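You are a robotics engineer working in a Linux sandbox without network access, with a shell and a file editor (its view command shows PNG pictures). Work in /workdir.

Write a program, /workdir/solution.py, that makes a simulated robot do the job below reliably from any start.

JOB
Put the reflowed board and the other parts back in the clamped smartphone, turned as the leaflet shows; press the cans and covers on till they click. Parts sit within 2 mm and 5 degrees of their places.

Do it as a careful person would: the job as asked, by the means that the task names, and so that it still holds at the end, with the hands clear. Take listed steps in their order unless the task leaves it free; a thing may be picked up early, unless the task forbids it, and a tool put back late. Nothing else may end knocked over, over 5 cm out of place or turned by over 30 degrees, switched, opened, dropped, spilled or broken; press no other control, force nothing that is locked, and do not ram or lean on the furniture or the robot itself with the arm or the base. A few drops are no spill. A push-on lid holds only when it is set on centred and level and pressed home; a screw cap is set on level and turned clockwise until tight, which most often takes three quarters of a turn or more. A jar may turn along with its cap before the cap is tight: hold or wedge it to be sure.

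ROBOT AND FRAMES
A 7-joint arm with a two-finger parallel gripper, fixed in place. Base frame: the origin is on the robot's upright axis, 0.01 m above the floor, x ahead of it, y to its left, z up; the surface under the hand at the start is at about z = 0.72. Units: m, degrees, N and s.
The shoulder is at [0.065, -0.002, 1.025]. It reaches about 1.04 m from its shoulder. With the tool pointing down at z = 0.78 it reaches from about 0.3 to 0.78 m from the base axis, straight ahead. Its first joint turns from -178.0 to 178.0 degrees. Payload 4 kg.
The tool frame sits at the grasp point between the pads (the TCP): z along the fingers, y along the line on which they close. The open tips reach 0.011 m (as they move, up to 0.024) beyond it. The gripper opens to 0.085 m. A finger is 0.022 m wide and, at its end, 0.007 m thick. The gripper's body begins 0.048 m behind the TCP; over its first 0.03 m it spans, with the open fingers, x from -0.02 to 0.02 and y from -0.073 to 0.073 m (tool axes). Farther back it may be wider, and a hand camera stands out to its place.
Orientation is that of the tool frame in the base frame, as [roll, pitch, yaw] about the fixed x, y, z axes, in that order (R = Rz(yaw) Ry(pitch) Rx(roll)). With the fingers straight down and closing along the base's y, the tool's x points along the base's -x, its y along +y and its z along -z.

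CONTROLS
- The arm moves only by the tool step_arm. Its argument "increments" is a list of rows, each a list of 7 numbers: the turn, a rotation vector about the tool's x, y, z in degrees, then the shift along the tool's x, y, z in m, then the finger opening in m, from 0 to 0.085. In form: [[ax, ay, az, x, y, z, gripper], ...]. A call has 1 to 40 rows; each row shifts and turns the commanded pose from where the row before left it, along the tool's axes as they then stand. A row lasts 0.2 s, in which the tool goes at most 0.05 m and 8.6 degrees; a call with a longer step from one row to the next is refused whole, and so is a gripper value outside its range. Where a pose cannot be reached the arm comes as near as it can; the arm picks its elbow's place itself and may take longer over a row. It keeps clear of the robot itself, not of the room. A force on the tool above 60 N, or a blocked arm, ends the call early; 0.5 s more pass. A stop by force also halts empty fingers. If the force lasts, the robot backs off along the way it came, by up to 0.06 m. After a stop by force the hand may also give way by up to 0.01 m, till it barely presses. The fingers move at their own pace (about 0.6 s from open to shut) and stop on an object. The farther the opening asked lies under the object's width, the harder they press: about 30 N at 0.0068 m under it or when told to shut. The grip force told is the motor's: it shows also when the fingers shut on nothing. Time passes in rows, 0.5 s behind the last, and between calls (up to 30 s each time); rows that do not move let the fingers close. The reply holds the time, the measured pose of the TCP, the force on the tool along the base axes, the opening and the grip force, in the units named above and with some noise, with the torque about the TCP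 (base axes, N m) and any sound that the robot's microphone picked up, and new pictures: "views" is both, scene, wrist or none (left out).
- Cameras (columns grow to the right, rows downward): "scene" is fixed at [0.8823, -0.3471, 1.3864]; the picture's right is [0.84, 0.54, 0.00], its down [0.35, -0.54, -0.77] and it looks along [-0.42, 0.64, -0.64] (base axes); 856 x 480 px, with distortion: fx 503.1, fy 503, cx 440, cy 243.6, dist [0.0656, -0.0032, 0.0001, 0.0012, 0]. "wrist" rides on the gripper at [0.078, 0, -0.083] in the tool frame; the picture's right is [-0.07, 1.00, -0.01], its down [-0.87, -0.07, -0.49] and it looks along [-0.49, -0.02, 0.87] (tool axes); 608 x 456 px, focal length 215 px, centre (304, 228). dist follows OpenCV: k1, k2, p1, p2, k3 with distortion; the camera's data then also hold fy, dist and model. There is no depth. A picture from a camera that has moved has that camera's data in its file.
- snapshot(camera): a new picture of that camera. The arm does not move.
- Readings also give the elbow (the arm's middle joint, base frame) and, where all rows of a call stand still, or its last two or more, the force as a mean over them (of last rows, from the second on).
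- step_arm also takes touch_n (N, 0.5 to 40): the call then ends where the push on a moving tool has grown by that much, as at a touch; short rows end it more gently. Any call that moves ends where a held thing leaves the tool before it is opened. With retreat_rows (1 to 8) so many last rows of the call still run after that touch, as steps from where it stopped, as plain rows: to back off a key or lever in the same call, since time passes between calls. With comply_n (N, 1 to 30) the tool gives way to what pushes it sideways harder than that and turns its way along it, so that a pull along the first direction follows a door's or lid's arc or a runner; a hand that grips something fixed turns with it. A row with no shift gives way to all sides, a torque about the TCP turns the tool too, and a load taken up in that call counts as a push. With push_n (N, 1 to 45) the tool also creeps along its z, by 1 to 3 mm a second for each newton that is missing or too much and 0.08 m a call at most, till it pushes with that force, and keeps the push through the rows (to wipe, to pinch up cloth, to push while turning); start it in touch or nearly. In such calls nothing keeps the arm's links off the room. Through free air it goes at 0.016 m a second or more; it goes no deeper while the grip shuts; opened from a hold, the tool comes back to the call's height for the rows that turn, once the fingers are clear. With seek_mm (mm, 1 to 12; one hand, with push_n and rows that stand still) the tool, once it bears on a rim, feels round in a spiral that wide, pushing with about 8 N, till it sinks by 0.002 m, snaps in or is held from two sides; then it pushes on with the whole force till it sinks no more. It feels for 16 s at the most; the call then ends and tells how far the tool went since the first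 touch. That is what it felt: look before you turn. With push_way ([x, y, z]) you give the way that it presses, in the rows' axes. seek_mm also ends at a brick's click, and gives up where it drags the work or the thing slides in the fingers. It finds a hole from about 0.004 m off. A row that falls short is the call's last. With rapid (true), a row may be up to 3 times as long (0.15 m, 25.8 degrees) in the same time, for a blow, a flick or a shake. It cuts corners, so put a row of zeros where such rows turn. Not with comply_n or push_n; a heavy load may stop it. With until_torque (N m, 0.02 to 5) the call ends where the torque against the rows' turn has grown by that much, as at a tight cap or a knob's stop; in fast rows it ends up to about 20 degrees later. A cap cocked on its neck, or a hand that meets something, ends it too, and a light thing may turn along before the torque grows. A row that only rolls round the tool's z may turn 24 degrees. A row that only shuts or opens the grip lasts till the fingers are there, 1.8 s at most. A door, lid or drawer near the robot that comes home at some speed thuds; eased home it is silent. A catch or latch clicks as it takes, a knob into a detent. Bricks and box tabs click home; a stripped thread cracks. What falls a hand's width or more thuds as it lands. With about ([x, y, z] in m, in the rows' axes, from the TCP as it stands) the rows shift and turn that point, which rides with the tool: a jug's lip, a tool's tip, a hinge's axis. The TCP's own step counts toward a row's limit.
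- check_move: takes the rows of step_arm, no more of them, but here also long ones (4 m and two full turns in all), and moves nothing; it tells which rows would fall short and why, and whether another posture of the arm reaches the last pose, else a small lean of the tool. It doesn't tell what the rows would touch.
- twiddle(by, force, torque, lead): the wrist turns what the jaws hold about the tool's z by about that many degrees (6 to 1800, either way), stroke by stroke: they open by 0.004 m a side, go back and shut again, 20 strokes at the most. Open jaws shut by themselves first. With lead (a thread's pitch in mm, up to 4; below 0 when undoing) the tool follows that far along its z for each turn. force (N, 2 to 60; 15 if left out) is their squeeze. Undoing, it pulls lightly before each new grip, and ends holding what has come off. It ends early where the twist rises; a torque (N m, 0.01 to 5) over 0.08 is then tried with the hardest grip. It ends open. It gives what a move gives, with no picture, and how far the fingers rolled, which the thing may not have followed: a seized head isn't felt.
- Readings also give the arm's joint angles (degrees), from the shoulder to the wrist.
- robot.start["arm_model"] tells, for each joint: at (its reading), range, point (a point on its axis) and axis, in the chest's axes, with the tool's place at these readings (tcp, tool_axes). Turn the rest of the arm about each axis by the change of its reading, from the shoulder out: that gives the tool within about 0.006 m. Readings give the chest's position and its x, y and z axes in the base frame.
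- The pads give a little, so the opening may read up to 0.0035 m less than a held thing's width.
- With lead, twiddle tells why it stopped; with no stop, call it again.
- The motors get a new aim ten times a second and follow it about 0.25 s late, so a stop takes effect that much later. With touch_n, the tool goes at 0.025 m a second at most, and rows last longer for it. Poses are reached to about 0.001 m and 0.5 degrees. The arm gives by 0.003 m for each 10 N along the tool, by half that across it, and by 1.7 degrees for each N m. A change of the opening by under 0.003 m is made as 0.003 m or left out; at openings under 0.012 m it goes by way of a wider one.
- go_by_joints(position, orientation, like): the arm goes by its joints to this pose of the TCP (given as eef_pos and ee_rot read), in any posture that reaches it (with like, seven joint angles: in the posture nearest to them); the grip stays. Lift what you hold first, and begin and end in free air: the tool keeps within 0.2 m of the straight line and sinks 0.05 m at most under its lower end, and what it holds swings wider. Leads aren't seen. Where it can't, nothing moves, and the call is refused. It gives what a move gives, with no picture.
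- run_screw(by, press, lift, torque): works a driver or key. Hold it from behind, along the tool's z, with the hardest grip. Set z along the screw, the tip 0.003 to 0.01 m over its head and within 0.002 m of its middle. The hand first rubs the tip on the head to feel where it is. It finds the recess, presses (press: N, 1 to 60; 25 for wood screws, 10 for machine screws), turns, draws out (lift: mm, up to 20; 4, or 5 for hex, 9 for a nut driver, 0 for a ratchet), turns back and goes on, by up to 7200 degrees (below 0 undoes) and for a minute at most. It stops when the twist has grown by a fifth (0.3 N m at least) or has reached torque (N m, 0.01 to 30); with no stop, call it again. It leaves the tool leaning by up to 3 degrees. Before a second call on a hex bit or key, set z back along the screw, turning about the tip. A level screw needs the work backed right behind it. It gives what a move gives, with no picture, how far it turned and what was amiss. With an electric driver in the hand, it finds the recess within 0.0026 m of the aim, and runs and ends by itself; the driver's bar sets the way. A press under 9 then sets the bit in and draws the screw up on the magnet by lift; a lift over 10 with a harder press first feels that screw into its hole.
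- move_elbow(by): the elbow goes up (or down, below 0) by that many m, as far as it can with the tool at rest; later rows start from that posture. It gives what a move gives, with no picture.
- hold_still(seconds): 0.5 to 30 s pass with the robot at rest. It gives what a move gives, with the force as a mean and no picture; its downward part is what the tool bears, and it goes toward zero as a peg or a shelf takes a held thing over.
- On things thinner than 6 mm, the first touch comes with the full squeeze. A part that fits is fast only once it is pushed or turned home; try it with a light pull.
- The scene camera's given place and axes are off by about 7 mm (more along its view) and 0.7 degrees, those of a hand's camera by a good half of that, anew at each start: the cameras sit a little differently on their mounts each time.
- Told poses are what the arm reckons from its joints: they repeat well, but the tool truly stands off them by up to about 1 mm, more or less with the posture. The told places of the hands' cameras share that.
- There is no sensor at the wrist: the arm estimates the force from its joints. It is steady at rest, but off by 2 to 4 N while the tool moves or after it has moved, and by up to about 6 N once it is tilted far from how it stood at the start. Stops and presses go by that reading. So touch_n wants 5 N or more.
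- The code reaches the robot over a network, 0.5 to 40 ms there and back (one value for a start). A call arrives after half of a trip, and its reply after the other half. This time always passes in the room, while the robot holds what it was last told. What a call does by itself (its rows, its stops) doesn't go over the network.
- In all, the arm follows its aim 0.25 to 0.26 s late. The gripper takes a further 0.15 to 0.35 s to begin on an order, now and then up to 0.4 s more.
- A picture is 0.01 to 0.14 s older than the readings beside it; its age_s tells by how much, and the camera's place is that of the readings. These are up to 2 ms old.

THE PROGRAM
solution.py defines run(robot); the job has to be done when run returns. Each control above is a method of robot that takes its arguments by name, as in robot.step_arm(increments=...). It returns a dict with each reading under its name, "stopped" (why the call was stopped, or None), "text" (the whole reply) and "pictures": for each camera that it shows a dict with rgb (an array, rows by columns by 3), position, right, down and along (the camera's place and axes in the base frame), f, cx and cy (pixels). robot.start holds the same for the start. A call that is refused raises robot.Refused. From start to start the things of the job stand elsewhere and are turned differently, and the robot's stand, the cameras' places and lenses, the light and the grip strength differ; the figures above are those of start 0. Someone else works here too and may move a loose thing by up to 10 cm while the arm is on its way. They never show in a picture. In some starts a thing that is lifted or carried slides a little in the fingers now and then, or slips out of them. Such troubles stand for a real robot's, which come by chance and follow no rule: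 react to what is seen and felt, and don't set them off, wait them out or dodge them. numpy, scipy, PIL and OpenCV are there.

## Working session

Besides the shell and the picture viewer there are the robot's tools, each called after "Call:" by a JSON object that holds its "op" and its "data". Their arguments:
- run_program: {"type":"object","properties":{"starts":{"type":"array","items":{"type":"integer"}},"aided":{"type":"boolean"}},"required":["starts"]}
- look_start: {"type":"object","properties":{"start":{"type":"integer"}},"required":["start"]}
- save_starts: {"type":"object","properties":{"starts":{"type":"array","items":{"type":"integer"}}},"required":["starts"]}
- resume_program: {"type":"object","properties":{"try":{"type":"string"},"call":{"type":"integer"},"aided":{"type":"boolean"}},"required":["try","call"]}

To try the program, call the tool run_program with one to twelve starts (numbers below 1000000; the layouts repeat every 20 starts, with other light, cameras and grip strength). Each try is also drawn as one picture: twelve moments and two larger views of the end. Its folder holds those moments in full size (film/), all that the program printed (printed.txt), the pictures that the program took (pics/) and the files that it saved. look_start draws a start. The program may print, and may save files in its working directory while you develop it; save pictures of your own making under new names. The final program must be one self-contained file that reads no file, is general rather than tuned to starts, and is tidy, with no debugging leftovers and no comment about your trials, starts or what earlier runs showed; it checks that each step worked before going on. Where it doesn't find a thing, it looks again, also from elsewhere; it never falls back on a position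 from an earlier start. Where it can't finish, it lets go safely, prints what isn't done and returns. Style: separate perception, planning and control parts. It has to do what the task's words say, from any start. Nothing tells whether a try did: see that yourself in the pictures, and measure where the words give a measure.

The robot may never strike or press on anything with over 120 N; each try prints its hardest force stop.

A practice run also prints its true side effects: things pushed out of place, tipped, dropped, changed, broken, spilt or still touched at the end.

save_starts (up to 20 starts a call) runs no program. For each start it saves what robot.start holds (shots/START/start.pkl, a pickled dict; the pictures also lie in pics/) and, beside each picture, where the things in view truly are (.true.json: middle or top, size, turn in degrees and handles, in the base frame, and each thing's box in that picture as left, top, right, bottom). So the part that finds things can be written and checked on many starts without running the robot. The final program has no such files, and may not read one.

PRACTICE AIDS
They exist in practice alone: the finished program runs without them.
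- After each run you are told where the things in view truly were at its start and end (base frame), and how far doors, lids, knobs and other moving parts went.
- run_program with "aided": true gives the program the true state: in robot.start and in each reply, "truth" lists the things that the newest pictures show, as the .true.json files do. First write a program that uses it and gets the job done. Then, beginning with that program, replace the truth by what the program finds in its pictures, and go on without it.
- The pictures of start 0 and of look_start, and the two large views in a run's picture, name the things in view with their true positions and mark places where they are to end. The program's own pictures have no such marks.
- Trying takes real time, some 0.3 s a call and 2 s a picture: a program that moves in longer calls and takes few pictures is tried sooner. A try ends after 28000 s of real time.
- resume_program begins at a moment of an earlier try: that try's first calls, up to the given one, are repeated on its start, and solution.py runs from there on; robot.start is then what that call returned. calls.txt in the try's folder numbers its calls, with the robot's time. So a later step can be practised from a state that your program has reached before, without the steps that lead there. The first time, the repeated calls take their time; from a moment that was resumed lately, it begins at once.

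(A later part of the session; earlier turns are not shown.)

```bash
cd /workdir; python dev/lg.py 025 | cut -c1-420
```

```text
## 025_start41 39 attempts
44/16  reflowed main board: 65/20 touched [-0.1 -1.4 4.5]; 74/22 inspect 0.485 585 0.696 [0.4 1.99 -0.72 -1.51 1.94 -2.88] true [0.7 5.8 1.2 2.3 25]
74/22  small shield can: 76/23 rec None; 92/31 rec None; 96/33 rec None; 102/36 rec None; 110/40 rec None; 114/42 rec [0.48 0.74 80 0.96] [-126.7 87.4 -30.8 -85.9 0.5 44]; 114/42 TROUBLE the fingers cannot get at it; opened 0 0 [0.5 -0.8 0.2]
115/42  small shield can: 117/43 rec [0.57 0.75 81 0.81] [-129 89.2 -31.4 3.9 0.5 44]; 117/43 TROUBLE the fingers cannot get at it; opened 0 0 [-0.6 -0.6 -1]
118/43  small shield can: 120/44 rec [0.55 0.75 80 0.79] [-127.3 90 -31.9 -86 0.1 44]; 120/44 TROUBLE the fingers cannot get at it; opened 0 0.1 [-0.2 -1 -0.1]
121/44  large shield can: 123/45 rec None; 143/55 rec None; 147/57 rec None; 153/60 rec None; 159/63 rec None; 165/66 rec None; 169/68 rec [0.52 0.6 96 0.96] [-186.9 6.1 -34.4 -2.3 0.1 11]; 169/68 TROUBLE the fingers cannot get at it; opened 0 0 [-0.3 -1.7 0]
170/68  large shield can: 172/69 rec [0.53 0.67 96 0.98] [-186.8 5.9 -34 -2.2 0.2 11]; 172/69 TROUBLE the fingers cannot get at it; opened 0 0.1 [-0.6 -2.2 -0.3]
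173/69  large shield can: 175/70 rec [0.53 0.62 96 0.98] [-186.8 5.9 -33.8 -2.4 0.1 11]; 175/70 TROUBLE the fingers cannot get at it; opened 0 0.1 [0 -1.2 -1]
176/70  wide camera: 178/71 rec None; 196/77 touched early 2.691 [0 -1.5 -0.8]; 196/77 TROUBLE something is in the way of the fingers
200/77  wide camera: 211/80 touched early 9.833 [-0.3 -1.9 -0.2]; 211/80 TROUBLE something is in the way of the fingers
215/80  wide camera: 227/83 touched early 2.535 [0.8 -1.5 1.1]; 227/83 TROUBLE something is in the way of the fingers
231/83  macro camera: 233/84 rec None; 263/99 rec None; 269/102 rec None; 279/107 rec None; 305/120 TROUBLE it is nowhere to be seen; opened 0 0 [0.8 -0.8 -0.6]
306/120  macro camera: 308/121 rec None; 324/129 rec None; 330/132 rec None; 342/138 rec None; 348/141 rec None; 382/158 TROUBLE it is nowhere to be seen; opened 0 0 [-0.1 -1.2 -0.8]
383/158  macro camera: 385/159 rec None; 409/171 rec None; 417/175 rec None; 423/178 rec None; 433/183 rec None; 459/196 TROUBLE it is nowhere to be seen; opened 0 0 [1.9 -1.3 -1.1]
460/196  main camera: 462/197 rec None; 468/200 rec None; 478/205 rec None; 498/215 rec [0.46 0.62 136 0.55] [8 -112.7 8.3 -0.6 0.2 173]; 502/217 measure 0.502 269 [8.7 -111.9 13.8 -0.6 0.2 173] level 8.33; 507/217 touched early 6.602 [-0.8 0.9 0.6]; 507/217 TROUBLE something is in the way of the fingers
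510/217  main camera: 512/218 rec None; 516/220 rec None; 520/222 rec None; 528/226 rec None; 542/233 rec None; 586/255 TROUBLE it is nowhere to be seen; opened 0 0 [-0.6 -1.7 0.2]
587/255  main camera: 589/256 rec None; 593/258 rec None; 601/262 rec None; 605/264 rec None; 619/271 rec None; 663/293 TROUBLE it is nowhere to be seen; opened 0 0 [0.8 -1.3 -0.4]
664/293  selfie camera: 666/294 rec None; 684/303 rec None; 688/305 rec None; 696/309 rec [0.39 0.62 42 0.58] [-92.6 2 -10.4 -6.4 0 97]; 700/311 measure 0.337 104 [-94.5 2.7 -10.4 -4.3 0.1 97] level -15.427; 700/311 TROUBLE it is no longer where it was; opened 0 0 [-0.5 -1.9 -1.1]
701/311  selfie camera: 703/312 rec [0.47 0.64 42 0.59] [-93.1 2 -10.3 42.3 0.1 97]; 707/314 measure 0.385 96 [-92.7 2.6 -10.9 37.8 0.1 97] level -15.921; 707/314 TROUBLE it is no longer where it was; opened 0 0 [-0.2 -1.8 -0.7]
708/314  selfie camera: 710/315 rec [0.46 0.64 36 0.58] [-93.4 2 -10.2 37.2 0.1 97]; 714/317 measure 0.237 97 [-94.7 1.5 -10 34.6 0.1 97] level -14.989; 714/317 TROUBLE it is no longer where it was; opened 0 0.1 [0.6 -0.6 -0.5]
715/317  earpiece: 717/318 rec None; grasp [0 3.5 24.43] 90 lean 0 depth 3.309 cost 17.828; 744/326 touched [-1.1 -0.9 3.5]; 753/328 inspect 0.495 107 0.525 [2.15 0.54 -2.22 4.98 -1.4 0.2] true [6.8 -3.3 2.2 40.3 180]
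753/328  port board: 755/329 rec None; 769/336 rec None; 787/345 rec None; 797/350 rec None; 801/352 rec None; 807/355 rec [0.3 0.61 121 0.47] [-32.8 -257.6 1 75.9 0.3 173]; 811/357 measure 0.514 243 [-32.8 -257.8 0.5 76.4 0.3 173] level -16.579; 816/357 touched early 11.445 [-0.9 -2.6 0.6]; 816/357 TROUBLE something is in the way of the fingers
820/357  port board: 822/358 rec None; 826/360 rec None; 832/363 rec None; 836/365 rec None; 840/367 rec [0.3 0.72 107 0.4] [-107.1 -186.3 17.2 75.6 1.5 173]; 840/367 TROUBLE the fingers cannot get at it; opened 0 0.1 [-0.9 -1 -0.3]
841/367  port board: 843/368 rec [0.31 0.75 114 0.43] [-107 -186.2 17.4 75.5 1.2 173]; 843/368 TROUBLE the fingers cannot get at it; opened 0 0 [-0.2 -1 -0.9]
844/368  audio jack: 846/369 rec None; 864/378 rec None; 868/380 rec None; 872/382 rec None; 882/387 rec None; 886/389 rec [0.59 0.71 58 0.64] [-125.1 -196.2 -14.1 8.9 0 97]; grasp [-7 0 24.41] 180 lean 0 depth 3.699 cost 16.475; 890/391 measure 0.529 172 [-125 -197.9 -14.3 10.1 0 97] level -26.631; 896/391 touched early 10.223 [-1.4 -1.7 0.1]; 896/391 TROUBLE something is in the way of the fingers
900/391  audio jack: 902/392 rec [0.61 0.71 82 0.76] [-130.5 -194 -14 -174 0.4 97]; 902/392 TROUBLE the fingers cannot get at it; opened 0 0 [-0.8 -1.3 0.2]
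903/392  audio jack: 905/393 rec [0.61 0.83 72 0.74] [-128 -194.4 -13.9 -170.4 0.1 97]; 905/393 TROUBLE the fingers cannot get at it; opened 0 0 [0 -1.1 0.5]
906/393  coin motor: 908/394 rec None; 914/397 rec None; 920/400 rec None; 928/404 rec None; 940/410 rec None; 946/413 rec None; 950/415 rec None; 956/418 rec None; 960/420 rec [0.3 0.74 68 0.53] [-125.5 -212.2 -16 1.9 0 173]; grasp [0 0 24.53] 90 lean 0 depth 3.211 cost 17.386; 964/422 measure 0.73 126 [-124.9 -212.2 -13.9 0.9 0.1 173] level -25.127; 972/422 touched early 3.735 [-0.2 -0.2 0.9]; 972/422 TROUBLE somet
976/422  coin motor: 978/423 rec None; 982/425 rec None; 986/427 rec None; 990/429 rec [0.33 0.62 68 0.48] [-123.1 -211.5 -5.2 1.2 0.2 173]; 994/431 measure 0.522 136 [-124.5 -210.6 -2.9 0.8 0.2 173] level -13.839; 1001/431 gripped [-0.01 0.34 -0.31 -0.06 -0.06 -0.09] -3.278 0.1; 1001/431 TROUBLE the fingers did not get hold of it
1005/431  coin motor: 1007/432 rec [0.33 0.66 68 0.48] [-123.6 -211.4 -2.8 2.1 0.1 173]; 1011/434 measure 0.551 136 [-122.9 -213.6 0 3.5 0.1 173] level -10.901; 1018/434 gripped [-0.12 -0.03 -0.15 0.15 0.03 0.03] -1.878 0.1; 1018/434 TROUBLE the fingers did not get hold of it
1022/434  loudspeaker: 1024/435 rec None; 1030/438 rec None; 1040/443 rec [0.28 0.62 127 0.62] [-40 -78.5 9.4 -87.5 0 61]; grasp [0 0 24.36] 0 lean 0 depth 3.894 cost 14.96; 1044/445 measure 0.364 261 [-39.1 -76.4 13 -85.1 0.2 61] level 3.405; 1044/445 TROUBLE it is no longer where it was; opened 0 0 [-1.6 -2.2 -0.1]
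1045/445  loudspeaker: 1047/446 rec None; 1051/448 rec None; 1055/450 rec None; 1059/452 rec None; 1063/454 rec None; 1067/456 rec None; 1071/458 rec [0.45 0.6 91 0.61] [-10.4 -179.6 -16.3 121.9 0.1 61]; 1071/458 TROUBLE the fingers cannot get at it; opened 0 0.2 [-0.3 -0.9 -1]
1072/458  loudspeaker: 1074/459 rec [0.45 0.66 118 0.56] [-7.9 -179.1 -16.5 92.1 0.2 61]; 1074/459 TROUBLE the fingers cannot get at it; opened 0 0.1 [0.1 -0.5 -0.5]
1075/459  phone battery: 1088/462 touched early 1.945 [-1.3 -1.5 -0.7]; 1089/462 gripped [-0.15 -0.06 -3.15 -0.1 0.1 0.01] -0.117 19.6; 1096/463 touched [-2.9 -0.8 4.1]; release [-0.17 0.93 13.6 0.01 -0.09 0.43] -0.117 20.; 1105/465 inspect 0.415 248 0.666 [3.8 -1.55 -0.93 -0.01 0.14 -1.34] true [-0.7 -0.7 0.2 -1.7 13]; 1105/465 IGNORED it is not to be seen on its seat
1105/465  lower cover: 1107/466 rec None; 1121/473 rec None; 1133/479 rec None; 1143/484 measure 0.928 264 [0.3 0.7 2.3 0.1 0.3 7] level -8.357
1185/489  board cover: 1206/493 TROUBLE the arm did not get to a pose
1209/493  board cover: 1211/494 rec None; 1243/510 rec None; 1279/528 TROUBLE it is nowhere to be seen; opened 0 0.1 [0.8 -1.4 -0.1]
1280/528  board cover: 1282/529 rec None; 1314/545 rec None; 1350/563 TROUBLE it is nowhere to be seen; opened 0 0 [-1.5 -1.5 -0.6]
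1351/563  card tray: 1374/567 feed 0 0 True [25.91 -0.04 -0.62 -0.22 0.38 -1.28] [5.2 -2.39 -0.6]; 1381/567 feed 0 1 False [19.68 -0.26 0.62 -0.12 0.48 -1.28] [2.76 -1.49 -1.5]; 1385/567 fed False [5.23 -0.08 0.95 -0.13 0.58 -1.18] [2.03 -0.62 -0.7]; 1397/567 pushed False -0.702 [17.96 -1.07 0.3]; 1404/569 inspect 0.642 123 0.146 [1.16 -1.06 2.43 -0.22 -1.78 0.27] true [0.7 -1.4 -0.7 0.3 0]; 1404/569 IGNORED it is no
1404/569  back cover: 1427/573 touched [-2.4 -1.1 5.8]; 1436/575 inspect 0.356 626 0.882 [-2.2 1.03 2.56 -0.62 0.13 2.11] true None; 1436/575 IGNORED it is not to be seen on its seat; press False [-20.5 -7.2 54.8] [1.4 1.04 -7.18 0.2 1.3 0.17]; 1453/575 IGNORED it did not click
## 025_start43 34 attempts
50/16  reflowed main board: 63/19 gripped [-0.6 -0.84 -0.26 0.2 0.2 0.12] 0.949 8.7; 68/20 held 0.56 459 [-0.63 0.18 1.05] [-0.44 -0.54 -0.1]; 71/20 touched [0.7 -1.3 3.5]; 80/22 inspect 0.658 951 0.544 [-0.08 1.07 2.03 -0.54 0.54 -1.31] true [-0.5 5.7 0.5 -1.5 4]
80/22  small shield can: 82/23 rec None; 90/27 rec [0.38 0.61 113 0.44] [-203.4 -116.1 -24.3 -69.2 0.1 6]; 94/29 measure 0.557 194 [-202.4 -117.2 -23.4 -69.7 0.1 6] level -14.835; 99/29 touched early 12.233 [0.1 0.4 1]; 99/29 TROUBLE something is in the way of the fingers
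103/29  small shield can: 105/30 rec [0.43 0.68 112 0.51] [-201.1 -113.8 -24.6 17.2 0.1 6]; 109/32 measure 0.546 194 [-200.3 -114.9 -27 17.5 0.1 6] level -18.248; 115/32 touched early 9.229 [0.2 0.5 0.7]; 115/32 TROUBLE something is in the way of the fingers
119/32  small shield can: 121/33 rec None; 125/35 rec None; 133/39 rec None; 137/41 rec None; 145/45 TROUBLE the fingers cannot get at it; opened 0 0 [1.3 0.4 -0.8]
146/45  large shield can: 148/46 rec None; 154/49 rec None; 164/54 TROUBLE the fingers cannot get at it; opened 0 0.1 [0.4 0.2 1.1]
165/54  large shield can: 167/55 TROUBLE the fingers cannot get at it; opened 0 0.1 [0.5 2.3 0.3]
168/55  large shield can: 170/56 TROUBLE the fingers cannot get at it; opened 0 0.1 [2.4 1.7 0.5]
171/56  wide camera: 173/57 rec None; 187/64 rec None; 193/67 rec None; 199/70 rec [0.42 0.81 113 0.59] [54.3 11 -16.9 1.5 0.2 174]; 203/72 measure 0.181 216 [53.4 11.8 -17 1.7 0.2 174] level -27.103; 203/72 TROUBLE it is no longer where it was; opened 0 0.1 [2 1.1 -0.8]
204/72  wide camera: 206/73 rec [0.43 0.88 108 0.61] [51.5 10.1 -16.6 1.1 0.3 174]; 210/75 measure 0.444 214 [53.4 7.2 -14.9 0.3 0.2 174] level -25.162; 210/75 TROUBLE it is no longer where it was; opened 0 0 [0.6 2.2 1.2]
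211/75  wide camera: 213/76 rec [0.45 0.81 113 0.59] [52.4 10.2 -16.9 1.2 0.2 174]; 217/78 measure 0.453 214 [52.9 7.1 -15.6 0.7 0.2 174] level -25.822; 217/78 TROUBLE it is no longer where it was; opened 0 0.1 [2.2 1.5 1.8]
218/78  macro camera: 220/79 rec None; 228/83 rec None; 234/86 rec [0.43 0.64 91 0.43] [1.3 -3.3 -31.2 -24.2 0.1 6]; 234/86 TROUBLE the fingers cannot get at it; opened 0 0.1 [0.7 2.1 0.7]
235/86  macro camera: 237/87 rec [0.48 0.62 87 0.45] [-1.4 -4.2 -31.5 -27 0.1 6]; 237/87 TROUBLE the fingers cannot get at it; opened 0 0 [1.3 1 0.9]
238/87  macro camera: 240/88 rec None; 244/90 rec None; 248/92 rec [0.43 0.66 91 0.44] [1.3 -3.1 -31.3 -24.7 0.1 6]; 248/92 TROUBLE the fingers cannot get at it; opened 0 0.1 [1.3 0 -0.6]
249/92  main camera: 251/93 rec None; 257/96 rec None; 267/101 rec None; 279/107 rec [0.43 0.69 140 0.48] [111 -57.9 5.9 -36.3 0.9 54]; 283/109 measure 0.514 278 [110.5 -58.3 9.6 -36.7 1 54] level 3.924; 289/109 touched early 1.634 [0.4 2.1 0.7]; 289/109 TROUBLE something is in the way of the fingers
293/109  main camera: 295/110 rec [0.42 0.62 138 0.47] [111 -57.8 8.6 -36.7 0.5 53]; 299/112 measure 0.558 276 [111.9 -59.5 9.5 -37.1 0.6 53] level 3.817; 306/112 gripped [0.01 -0.41 0.34 -0.05 0.08 0.05] -1.966 0.4; 306/112 TROUBLE the fingers did not get hold of it
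310/112  main camera: 312/113 rec None; 316/115 rec [0.42 0.61 140 0.48] [112.3 -56.6 6.4 -36.4 0.5 54]; 320/117 measure 0.595 279 [111.9 -56.7 5.1 -36.5 0.5 54] level 0.602; 325/117 touched early 6.443 [3.1 0.8 0.6]; 325/117 TROUBLE something is in the way of the fingers
329/117  selfie camera: 331/118 rec None; 335/120 rec [0.21 0.62 52 0.93] [-63.7 -104.7 0.4 -7.3 0.1 6]; grasp [0 3.5 24.57] 90 lean 0 depth 3.169 cost 18.39; 339/122 measure 0.5 104 [-63.5 -105.1 -1.7 -8.3 0.1 6] level -1.196; 355/123 touched [0.4 -1.7 2]; 364/125 inspect 0.34 50 0.762 [0.45 -0.81 0.85 -1.91 1.12 0.16] true [-209.6 69.9 2.6 36.5 6]; 364/125 IGNORED it is not to be seen on its seat
364/125  earpiece: 366/126 rec None; 370/128 rec None; 374/130 rec None; 384/135 rec None; 388/137 rec None; 404/145 rec None; 408/147 rec None; 412/149 rec [0.4 0.68 88 0.53] [189.2 -209.2 13.2 43.2 0.1 95]; 412/149 TROUBLE the fingers cannot get at it; opened 0 0.1 [0.4 1.2 -0.4]
413/149  earpiece: 415/150 rec [0.42 0.74 88 0.51] [190.2 -209.9 13 43.1 0.1 95]; 415/150 TROUBLE the fingers cannot get at it; opened 0 0.1 [2.1 2.1 0.5]
416/150  earpiece: 418/151 rec [0.37 0.66 88 0.52] [189 -209 12.7 43.3 0.1 95]; 418/151 TROUBLE the fingers cannot get at it; opened 0 0 [2.6 2 0.9]
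419/151  port board: 421/152 rec None; 431/157 rec None; 443/163 rec [0.33 0.69 121 0.36] [239.2 -75.2 19.8 140.4 0.4 45]; 443/163 TROUBLE the fingers cannot get at it; opened 0 0.1 [1.1 1.5 2]
444/163  port board: 446/164 rec [0.33 0.71 131 0.35] [239.3 -75 20.2 140.4 0.7 45]; 446/164 TROUBLE the fingers cannot get at it; opened 0 0.1 [0.5 1 -0.6]
447/164  port board: 449/165 rec [0.33 0.67 131 0.35] [239.4 -75 20.1 140.3 1 45]; 449/165 TROUBLE the fingers cannot get at it; opened 0 0 [1.1 2.9 -0.8]
450/165  audio jack: 452/166 rec None; 456/168 rec [0.23 0.84 51 0.47] [-140.3 26.4 -13.9 134 0.1 15]; 460/170 measure 0.556 142 [-140.4 27.2 -13.1 136.7 0.1 15] level -14.842; 465/170 touched early 23.422 [1.1 -0.2 1.4]; 465/170 TROUBLE something is in the way of the fingers
469/170  audio jack: 471/171 rec [0.3 0.62 50 0.41] [-141.4 31.1 -14 -138.8 0.1 15]; 475/173 measure 0.3 140 [-139.7 31 -15 -139.9 0.1 15] level -16.655; 475/173 TROUBLE it is no longer where it was; opened 0 0.1 [1.6 -1.4 0.2]
476/173  audio jack: 478/174 rec None; 482/176 rec None; 486/178 rec None; 490/180 rec None; grasp [-0 -7 24.7] 90 lean 0 depth 3.872 cost 15.835; 506/185 touched early 2.191 [1.1 -0.2 1.9]; 506/185 TROUBLE something is in the way of the fingers
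510/185  coin motor: 512/186 rec None; grasp [0 0 24.51] 90 lean 0 depth 3.484 cost 16.452; 525/190 TROUBLE something is in the way of the fingers
529/190  coin motor: grasp [0 0 24.51] 90 lean 0 depth 3.484 cost 16.468
558/196  loudspeaker: 560/197 rec None
623/210  lower cover: 625/211 rec None
681/224  board cover: 703/228 touched [0.7 -0.3 3.4]; 712/230 inspect 0.768 289 0.922 [-0.02 -0.25 4.57 1.29 2.59 0.53] true [-1.1 0.1 0.5 -0.5 9]; press False [-9.7 -5.8 41.5] [3.3 0.24 -2.85 0.1 0.6 0.22]; 729/230 IGNORED it did not click
729/230  card tray: 755/234 feed 0 0 False [21.45 0.14 -0.35 -0.18 -0.2 -0.26] [-0.71 1.49 0.2]; 760/234 fed False [6.32 0.08 -0.14 -0.18 -0.2 -0.26] [1.73 0.26 -1.8]; 774/234 pushed False -0.59 [17.89 2.22 -1.2]
< truncated lines 75-100 >
...6 [137.4 -58.2 -2.6 -5.1 0 74] level -27.161; 700/235 touched early 5.499 [1 0 -1.1]; 700/235 TROUBLE something is in the way of the fingers
704/235  coin motor: 706/236 rec None; 710/238 rec [0.27 0.66 68 0.51] [137.2 -59.5 -2.2 -3.7 0 74]; grasp [0 0 24.53] 0 lean 0 depth 3.192 cost 17.541; 714/240 measure 0.588 136 [137.3 -57.4 -1.2 -3.2 0 74] level -25.638; 722/240 touched early 4.021 [1.9 -0.7 0.4]; 722/240 TROUBLE something is in the way of the fingers
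726/240  loudspeaker: 728/241 rec None; 761/248 inspect 0.907 151 0.943 [-2.53 -0.16 1.2 0.55 6.59 0.05] true [-3.2 -0.1 -0.9 -0.2 9]
761/248  phone battery: grasp [0 2.08 17.19] -90 lean 6. depth 7. cost 8.487; 774/251 gripped [-0.11 -1.1 -0.19 0.09 0.3 0.13] -0.12 18.7; 779/252 held 0.973 74 [0.1 0.61 -0.86] [-0.19 0.78 0.24]
791/254  lower cover: 793/255 rec None; 825/262 inspect 0.947 114 0.986 [0.32 -0.45 1.99 0.09 -1.3 0.04] true [0.3 -0 0.3 -0.2 2]
842/264  board cover: 848/267 measure 0.975 355 [0.5 -0.4 1.7 0.3 0.2 0] level -15.353
887/272  card tray: 889/273 rec [0.78 0.67 146 0.93] [0.1 0.4 2.4 -0.3 0.6 0]; 906/276 held 0.903 134 [0.34 0.27 -1.61] [0.12 -0.8 -0.76]; 910/276 feed 0 0 True [25.32 -0.77 -0.42 0.39 0.55 0.43] [3.98 -0.72 -2.1]; 917/276 feed 0 1 False [19.58 0.17 0.55 0.39 0.75 0.43] [0.91 0.38 -0.3]; 921/276 fed False [5.71 0.12 0.46 0.39 0.75 0.43] [2.47 0.16 0.8]; 934/276 pushed False -0.857 [17.14 1.64 -0.12]; 941/278 inspect 
941/278  back cover: 958/281 ! stopped: the held thing left the tool; the commanded pose is now the measured one; 960/281 TROUBLE it slipped out of the fingers
964/281  back cover: 1006/287 ! heard: pop
## 025_start46 22 attempts
48/16  reflowed main board: 54/19 measure 0.91 730 [1 -0.3 3.2 -0.5 0.2 0] level -14.009
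79/22  small shield can: 85/25 measure 1. 162 [1.3 -0.3 2.4 -0.7 0.2 0] level -14.538
124/30  large shield can: 130/33 measure 1. 192 [1 0.2 2 -0.7 0.1 0] level -14.98; 143/34 held 1. 48 [0.64 0 -0.21] [-0.05 -2.56 0.14]
174/38  wide camera: 180/41 measure 0.864 214 [0.3 -0.1 1.9 0.1 0.1 0] level -15.302
204/44  macro camera: 210/47 measure 0.915 165 [0.7 0.6 2.8 0.2 0.2 0] level -14.398
235/50  main camera: 241/53 measure 1. 272 [0.9 0.1 2.4 -0.3 0.3 0] level -14.844; 248/53 gripped [0.2 -0.1 -1.5 0.2 0.1 -0.17] 0.117 16.6
266/56  selfie camera: 272/59 measure 0.625 88 [0.5 -0.1 1.6 0.8 0 0] level -15.631; 297/62 inspect 0.176 34 0.835 [0.56 -1.13 -0.04 0.97 1.81 -1.15] true [-0.6 1.6 -1.2 1.8 90]
297/62  earpiece: 313/65 touched early 3.124 [-1.1 -2 1.9]; 314/65 gripped [0.11 -0.08 -3.12 -0.28 0.12 -0.07] 0.0584 29.1; 331/68 inspect 0.935 168 0.673 [0.41 -0.47 1.46 -12.63 -1.51 7.66] true [-0.4 -1 -1.2 8.8 26]
331/68  port board: 343/71 touched early 5.795 [-0.1 -0.7 1.7]; 343/71 TROUBLE something is in the way of the fingers
378/77  audio jack: 384/80 measure 0.831 166 [1.4 0.6 3.7 -1.5 0.1 0] level -21.6; 392/80 gripped [0.53 -1.3 -1.05 0.07 0.16 0.13] -0.174 19.6; 397/81 held 0.769 39 [-0.02 0.35 1.53] [0.05 0.04 0.07]
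410/83  coin motor: 412/84 rec None; 430/93 rec None; 434/95 rec None; 446/101 rec [0.26 1 68 0.42] [526.6 -122.9 14.5 0.1 0.2 90]; 450/103 measure 0.596 136 [526.8 -123.9 16.4 0.2 0.2 90] level -13.815; 455/103 touched early 14.915 [0.3 -1.3 4.2]; 455/103 TROUBLE something is in the way of the fingers
459/103  coin motor: 461/104 rec [0.25 0.99 68 0.41] [527.6 -122.9 16.1 -0 0 90]; 465/106 measure 0.61 136 [526.2 -124.1 14 0.7 0.1 90] level -16.273; 470/106 touched early 17.243 [0.6 -1.2 1.9]; 470/106 TROUBLE something is in the way of the fingers
474/106  coin motor: 476/107 rec [0.27 1 68 0.42] [527.4 -122.9 14.6 0.5 0.1 90]; 480/109 measure 0.603 136 [526.2 -124.3 13.2 1.8 0 90] level -17.064; 485/109 touched early 18.039 [1.1 -0.1 2.8]; 485/109 TROUBLE something is in the way of the fingers
489/109  loudspeaker: 491/110 rec None; grasp [0 0 24.35] 0 lean 0 depth 3.961 cost 14.634; 499/114 measure 0.957 253 [0.8 0.1 1.8 -0.7 0.3 0] level -23.511; 507/114 touched early 1.16 [0 -2.8 1.7]; 508/114 gripped [0.16 0.17 -1.16 -0.12 -0.14 0.05] -0.0561 18.4
525/117  phone battery: 538/120 touched early 1.922 [0.8 -0.2 0.6]; 539/120 gripped [-0.04 -0.47 -3.12 -0.1 0.2 0.08] -0.396 17.1
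557/123  lower cover: 559/124 rec None; 585/137 rec None; 591/140 rec None; 601/145 rec None; 605/147 rec None; 633/161 TROUBLE it is nowhere to be seen; opened 0 0 [1.7 -2.5 3.2]
634/161  lower cover: 636/162 rec None; 650/169 rec None; 668/178 rec None; 678/183 rec None; 682/185 rec None; 710/199 TROUBLE it is nowhere to be seen; opened 0 0.1 [1.5 -0.8 2.2]
711/199  lower cover: 713/200 rec None; 727/207 rec None; 741/214 rec None; 755/221 rec None; 759/223 rec None; 787/237 TROUBLE it is nowhere to be seen; opened 0 0.1 [-0.1 -1.1 -0.6]
788/237  board cover: 794/240 measure 0.952 356 [0 -1.3 1.9 -0 0.2 0] level -15.135; 810/241 touched [1.3 -2.5 4.3]
835/245  card tray: 858/249 feed 0 0 True [26.49 0.15 -0.23 -0.16 -1.54 -0.02] [3.89 0.13 1.4]; 862/249 feed 0 1 True [26.42 -0.06 0.87 -0.16 -1.54 -0.02] [4.31 0.28 -0.1]; 866/249 feed 0 -1 True [26.42 -0.34 -0.93 -0.16 -1.54 -0.02] [3.67 0.2 -0.9]; 870/249 feed 1 0 True [26.47 1.28 0.37 -0.16 -1.54 -0.02] [3.67 0.2 -0.5]; 874/249 feed -1 0 True [26.29 -0.91 0.27 -0.16 -1.54 -0.02] [4.98 2.55 -0.4]; 881/249 feed 0 2
906/251  back cover: 949/257 ! heard: pop
## 025_start50 19 attempts
49/16  reflowed main board: 62/19 gripped [-0.92 -0.94 -0.44 0.1 -0.1 0.2] -0.392 20.6
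80/22  small shield can: grasp [-1.26 0 17.9] 0 lean 3. depth 8. cost 8.033
172/38  wide camera: 203/44 inspect 0.845 219 0.809 [0.05 -1.58 0.4 -7.9 -1.27 0.18] true [-0.5 -0.9 -0.9 0.2 13]
234/50  main camera: 247/53 gripped [0.35 0.15 -0.97 0.1 0 0] -0.0093 21.1
265/56  selfie camera: 296/62 inspect 0.583 24 0.857 [0.25 1.12 0.09 -0.31 0.78 0.77] true [0.7 -0.1 0.1 1.2 0]
420/86  loudspeaker: 422/87 rec None; 426/89 rec None; 430/91 rec None; 434/93 rec None; 438/95 rec None; 442/97 rec [0.42 0.66 125 0.51] [3.5 -160.4 25 -70.9 0.2 180]; grasp [0 0 25.47] 90 lean 0 depth 3.103 cost 18.913; 446/99 measure 0.576 262 [2.8 -159.8 22 -70.4 0.2 180] level -3.663; 452/99 touched early 2.28 [-2 0.3 0.8]; 452/99 TROUBLE something is in the way of the fingers
456/99  loudspeaker: 458/100 rec [0.41 0.7 125 0.49] [3.2 -160.6 22.4 -70.9 0.1 180]; 458/100 TROUBLE the fingers cannot get at it; opened 0 0 [-0.2 0.4 1]
459/100  loudspeaker: 461/101 rec [0.42 0.69 125 0.49] [3.1 -160.5 22.7 -71 0 180]; 461/101 TROUBLE the fingers cannot get at it; opened 0 0 [-0.4 -0.2 2.2]
493/107  lower cover: 499/110 measure 0.731 264 [-0.1 0.6 2.3 0.5 0.9 11] level -15.409
586/123  card tray: 588/124 rec [0.8 0.68 146 0.95] [0.1 1.4 1.9 -0.4 0.3 0]; 612/127 feed 0 0 False [22.18 -0.24 0.2 -0.36 0.37 -0.49] [0.01 -1.9 0.5]; 617/127 fed False [6.15 0.15 0.34 -0.26 0.47 -0.49] [-0.2 -1.3 1.1]; 630/127 pushed False -0.629 [13.91 -2.36 1.8]; 637/129 inspect 0.531 96 0.276 [0.98 0.63 1.2 0.64 -1.37 -2.4] true [1.5 0.2 -1.6 0.2 0]; 637/129 IGNORED it is not to be seen on its seat
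## 025_start55 43 attempts
50/16  reflowed main board: 63/19 touched early 4.682 [-0.8 -0.4 -1.1]; 63/19 TROUBLE something is in the way of the fingers
98/25  small shield can: 100/26 rec None; 108/30 rec None; 112/32 rec None; 128/40 rec None; 132/42 rec None; 138/45 rec None; 148/50 rec None; 152/52 rec None; 156/54 rec None; 162/57 rec None; 166/59 rec None; 180/66 rec [0.62 0.61 113 0.77] [-154.7 -440.1 28.4 28.8 0 44]; 180/66 TROUBLE the fingers cannot get at it; opened 0 0 [0.1 -0.8 -0.2]
181/66  small shield can: 183/67 rec [0.53 0.62 113 0.82] [-154.3 -431.6 28.7 28.8 0.2 44]; 183/67 TROUBLE the fingers cannot get at it; opened 0 0.1 [-0.2 0.6 -1.8]
184/67  small shield can: 186/68 rec [0.54 0.6 113 0.83] [-154.2 -430.3 28.8 28.8 0.1 44]; 186/68 TROUBLE the fingers cannot get at it; opened 0 0.1 [0.6 -0.3 -0.5]
187/68  large shield can: 193/71 measure 0.763 224 [-0.1 0.1 3.4 0.3 3.2 12] level -15.668; 199/71 touched early 7.067 [-0.6 0.4 -0.8]; 199/71 TROUBLE something is in the way of the fingers
203/71  large shield can: 209/74 measure 0.796 225 [0.3 0 3.2 0.8 1.4 12] level -15.915; 215/74 touched early 6.839 [-0.2 -0.6 0]; 215/74 TROUBLE something is in the way of the fingers
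219/74  large shield can: 225/77 measure 0.692 224 [-0.1 0.3 2.4 0.5 1.7 12] level -16.642; 231/77 touched early 7.118 [0.5 0.3 0.3]; 231/77 TROUBLE something is in the way of the fingers
235/77  wide camera: 237/78 rec None; 241/80 rec [0.33 0.66 112 0.41] [-66.9 -74.6 28.8 27.4 1 180]; 245/82 measure 0.602 216 [-68.7 -74 30.8 27.3 1.1 180] level 5.696; 251/82 gripped [-0.06 -0.28 0.06 -0.15 0.09 -0.06] -2.027 0.1; 251/82 TROUBLE the fingers did not get hold of it
255/82  wide camera: 257/83 rec [0.31 0.94 108 0.36] [-69.3 -75.8 31.8 27.4 0.7 180]; 261/85 measure 0.525 221 [-66.7 -78.6 29.1 26.6 0.8 180] level 4.024; 267/85 gripped [-0.2 -0.05 -0.06 0.12 0.04 -0.04] -2.027 0.1; 267/85 TROUBLE the fingers did not get hold of it
271/85  wide camera: 273/86 rec [0.32 0.88 113 0.35] [-68.9 -76.8 31.5 27.6 0.7 180]; 277/88 measure 0.598 219 [-69 -74.1 31.2 27.5 0.8 180] level 6.134; 283/88 gripped [0.09 0.24 0.01 -0.14 0.07 -0.05] -3.727 0.1; 283/88 TROUBLE the fingers did not get hold of it
287/88  macro camera: 289/89 rec None; 315/102 rec None; 358/123 TROUBLE it is nowhere to be seen; opened 0 0.1 [-0.3 0 -1.1]
359/123  macro camera: 361/124 rec None; 365/126 rec None; 406/146 rec None; 432/159 TROUBLE it is nowhere to be seen; opened 0 0.1 [1.8 -0.9 -1.8]
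433/159  macro camera: 435/160 rec None; 453/169 rec None; 480/182 rec None; 506/195 TROUBLE it is nowhere to be seen; opened 0 0.2 [1.2 0.4 -1.1]
538/201  selfie camera: 540/202 rec None; 544/204 rec [0.28 0.64 42 0.68] [0.2 -0.4 -3 0 0 180]; grasp [0 3.5 24.57] 90 lean 0 depth 3.103 cost 18.627; 555/206 touched early 7.74 [0.2 -1 1]; 555/206 TROUBLE something is in the way of the fingers
559/206  selfie camera: 561/207 rec [0.29 0.64 42 0.68] [0.2 -0.1 0.1 -0.5 0 180]; grasp [0 3.5 24.57] 90 lean 0 depth 3.103 cost 18.63; 565/209 measure 0.606 104 [0.5 -0.1 1.4 0 0.1 180] level -22.817; 576/209 ! stopped: the arm was blocked (hand on something outside); the commanded pose is now the measured one; 576/209 TROUBLE the arm was stopped (the arm was blocked (hand on something outside); the commanded pose 
579/209  selfie camera: 582/210 rec None; 586/212 rec None; 590/214 rec None; 596/217 rec None; 600/219 rec None; 610/224 rec [0.22 0.64 42 0.97] [-388.5 -214.8 1.9 -17 0.1 180]; grasp [0 3.5 24.57] 90 lean 0 depth 3.103 cost 18.607; 614/226 measure 0.548 104 [-388.9 -214.7 4.9 -16.7 0.1 180] level -24.268; 622/226 touched early 3.951 [0.4 -1.2 -2.4]; 622/226 TROUBLE something is in the way of the fingers
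626/226  earpiece: 628/227 rec None; grasp [0 0 24.58] 180 lean 0 depth 3.515 cost 16.609; 642/231 touched early 7.643 [-0.2 -0.9 -0.4]; 642/231 TROUBLE something is in the way of the fingers
646/231  earpiece: grasp [0 3.5 24.41] 90 lean 0 depth 3.515 cost 17.124; 658/234 touched early 7.545 [-0.1 -0.3 -0.9]; 658/234 TROUBLE something is in the way of the fingers
662/234  earpiece: grasp [0 0 24.58] 180 lean 0 depth 3.515 cost 16.609; 674/237 touched early 6.87 [0.3 0.3 0.2]; 674/237 TROUBLE something is in the way of the fingers
678/237  port board: 680/238 rec None; 684/240 rec None; 717/256 rec [0.31 0.7 133 0.42] [76.4 -187.9 25.5 24.6 0.4 40]; 717/256 TROUBLE the fingers cannot get at it; opened 0 0.1 [0 -1.8 -0.6]
718/256  port board: 720/257 rec [0.3 0.73 109 0.43] [76.3 -187.6 25.7 -155.5 0.4 40]; 720/257 TROUBLE the fingers cannot get at it; opened 0 0 [-0.4 -1.4 0.6]
721/257  port board: 723/258 rec [0.3 0.77 109 0.42] [76.3 -187.7 25.7 -155.6 0.5 40]; 723/258 TROUBLE the fingers cannot get at it; opened 0 0 [0.5 -1.2 -0.5]
724/258  audio jack: 726/259 rec None; 744/268 rec None; 750/271 rec None; 754/273 rec [0.48 0.76 50 0.58] [92.1 -183.6 25.6 -50.3 0.1 180]; grasp [0 0 24.39] 180 lean 0 depth 3.928 cost 14.839; 758/275 measure 0.603 146 [90.8 -183.8 22.2 -50.5 0.1 180] level -2.596; 764/275 touched early 3.48 [-0.7 -2.1 1.1]; 764/275 TROUBLE something is in the way of the fingers
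768/275  audio jack: 770/276 rec [0.49 0.62 69 0.7] [89.8 -192.6 22.3 -50.3 0.2 180]; 770/276 TROUBLE the fingers cannot get at it; opened 0 0 [-0.1 0 -0.8]
771/276  audio jack: 773/277 rec [0.56 0.72 64 0.7] [103.6 -178.2 22.6 -50.2 0.2 180]; 773/277 TROUBLE the fingers cannot get at it; opened 0 0.1 [-0.4 0.5 -0.5]
774/277  coin motor: 776/278 rec None; 780/280 rec None; 784/282 rec [0.31 0.87 68 0.47] [0.4 -0.3 -3.5 -2.4 0.2 180]; grasp [0 0 24.52] 90 lean 0 depth 3.412 cost 16.731; 794/284 touched early 7.786 [-0.6 -0.6 0.3]; 794/284 TROUBLE something is in the way of the fingers
798/284  coin motor: 800/285 rec [0.26 0.75 68 0.44] [0.4 -0.2 -0.4 -1.3 0.1 180]; grasp [0 7 24.52] 90 lean 0 depth 3.412 cost 17.503; 831/290 inspect 0.6 120 0.505 [0.09 -0.05 -0.52 -1.79 2.04 0.46] true [-0.8 0.8 3.1 1.5 180]
831/290  loudspeaker: 833/291 rec None; 841/295 rec None; 847/298 rec None; 861/305 rec None; 871/310 rec None; 883/315 rec None; 912/329 TROUBLE it is nowhere to be seen; opened 0 0 [-1.1 -1.3 -1]
913/329  loudspeaker: 915/330 rec None; 923/334 rec None; 929/337 rec None; 943/344 rec None; 963/353 rec None; 992/367 TROUBLE it is nowhere to be seen; opened 0 0 [-0.1 -0.2 -2.6]
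993/367  loudspeaker: 995/368 rec None; 1003/372 rec None; 1007/374 rec None; 1011/376 rec None; 1025/383 rec None; 1035/388 rec None; 1074/406 TROUBLE it is nowhere to be seen; opened 0 0 [-0.1 -1.3 -2.5]
1075/406  phone battery: 1088/409 gripped [0.41 1.46 -2.17 -0.2 0.1 0.01] -0.642 16.8; 1093/410 held 0.811 122 [-0.97 -0.35 0.67] [0.41 -0.79 0.18]
1106/412  lower cover: 1108/413 rec None; 1112/415 TROUBLE the fingers cannot get at it; opened 0 0.1 [0 0.3 0]
1113/415  lower cover: 1115/416 TROUBLE the fingers cannot get at it; opened 0 0.1 [0.6 -1 -2.3]
1116/416  lower cover: 1118/417 TROUBLE the fingers cannot get at it; opened 0 0.1 [0.4 -0.9 -1.8]
1166/425  card tray: 1190/429 feed 0 0 True [25.87 -0.34 -0.3 -0.37 -0.25 -0.08] [4.3 0.11 -0.3]; 1194/429 feed 0 1 True [27.03 0.29 1.13 -0.37 -0.15 -0.08] [3.75 -1.9 -2.1]; 1198/429 feed 0 -1 True [26.86 0.08 -1.4 -0.37 -0.25 -0.08] [3.94 -1.4 -0.2]; 1203/429 feed 1 0 True [26.04 0.96 -0.5 -0.37 -0.25 -0.08] [3.92 -0.7 -0.7]; 1208/429 feed -1 0 True [26 -1.17 -0 -0.27 -0.25 -0.18] [2.9 -0.12 -1.7]; 1213/429 feed 0 
1223/429  card tray: 1225/430 rec None; 1291/463 TROUBLE it is nowhere to be seen; opened 0 0.1 [-1 -0.7 -1.3]
1292/463  card tray: 1296/464 rec None; 1316/474 rec None; 1336/484 rec None; 1366/499 TROUBLE it is nowhere to be seen; opened 0 0.1 [-0.5 0.9 -2.2]
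1367/499  back cover: 1381/502 touched early 3.986 [-0.4 -0.9 -1.5]; 1381/502 TROUBLE something is in the way of the fingers
1385/502  back cover: 1399/505 touched early 4.246 [-0.9 -0.6 -1.7]; 1399/505 TROUBLE something is in the way of the fingers
```

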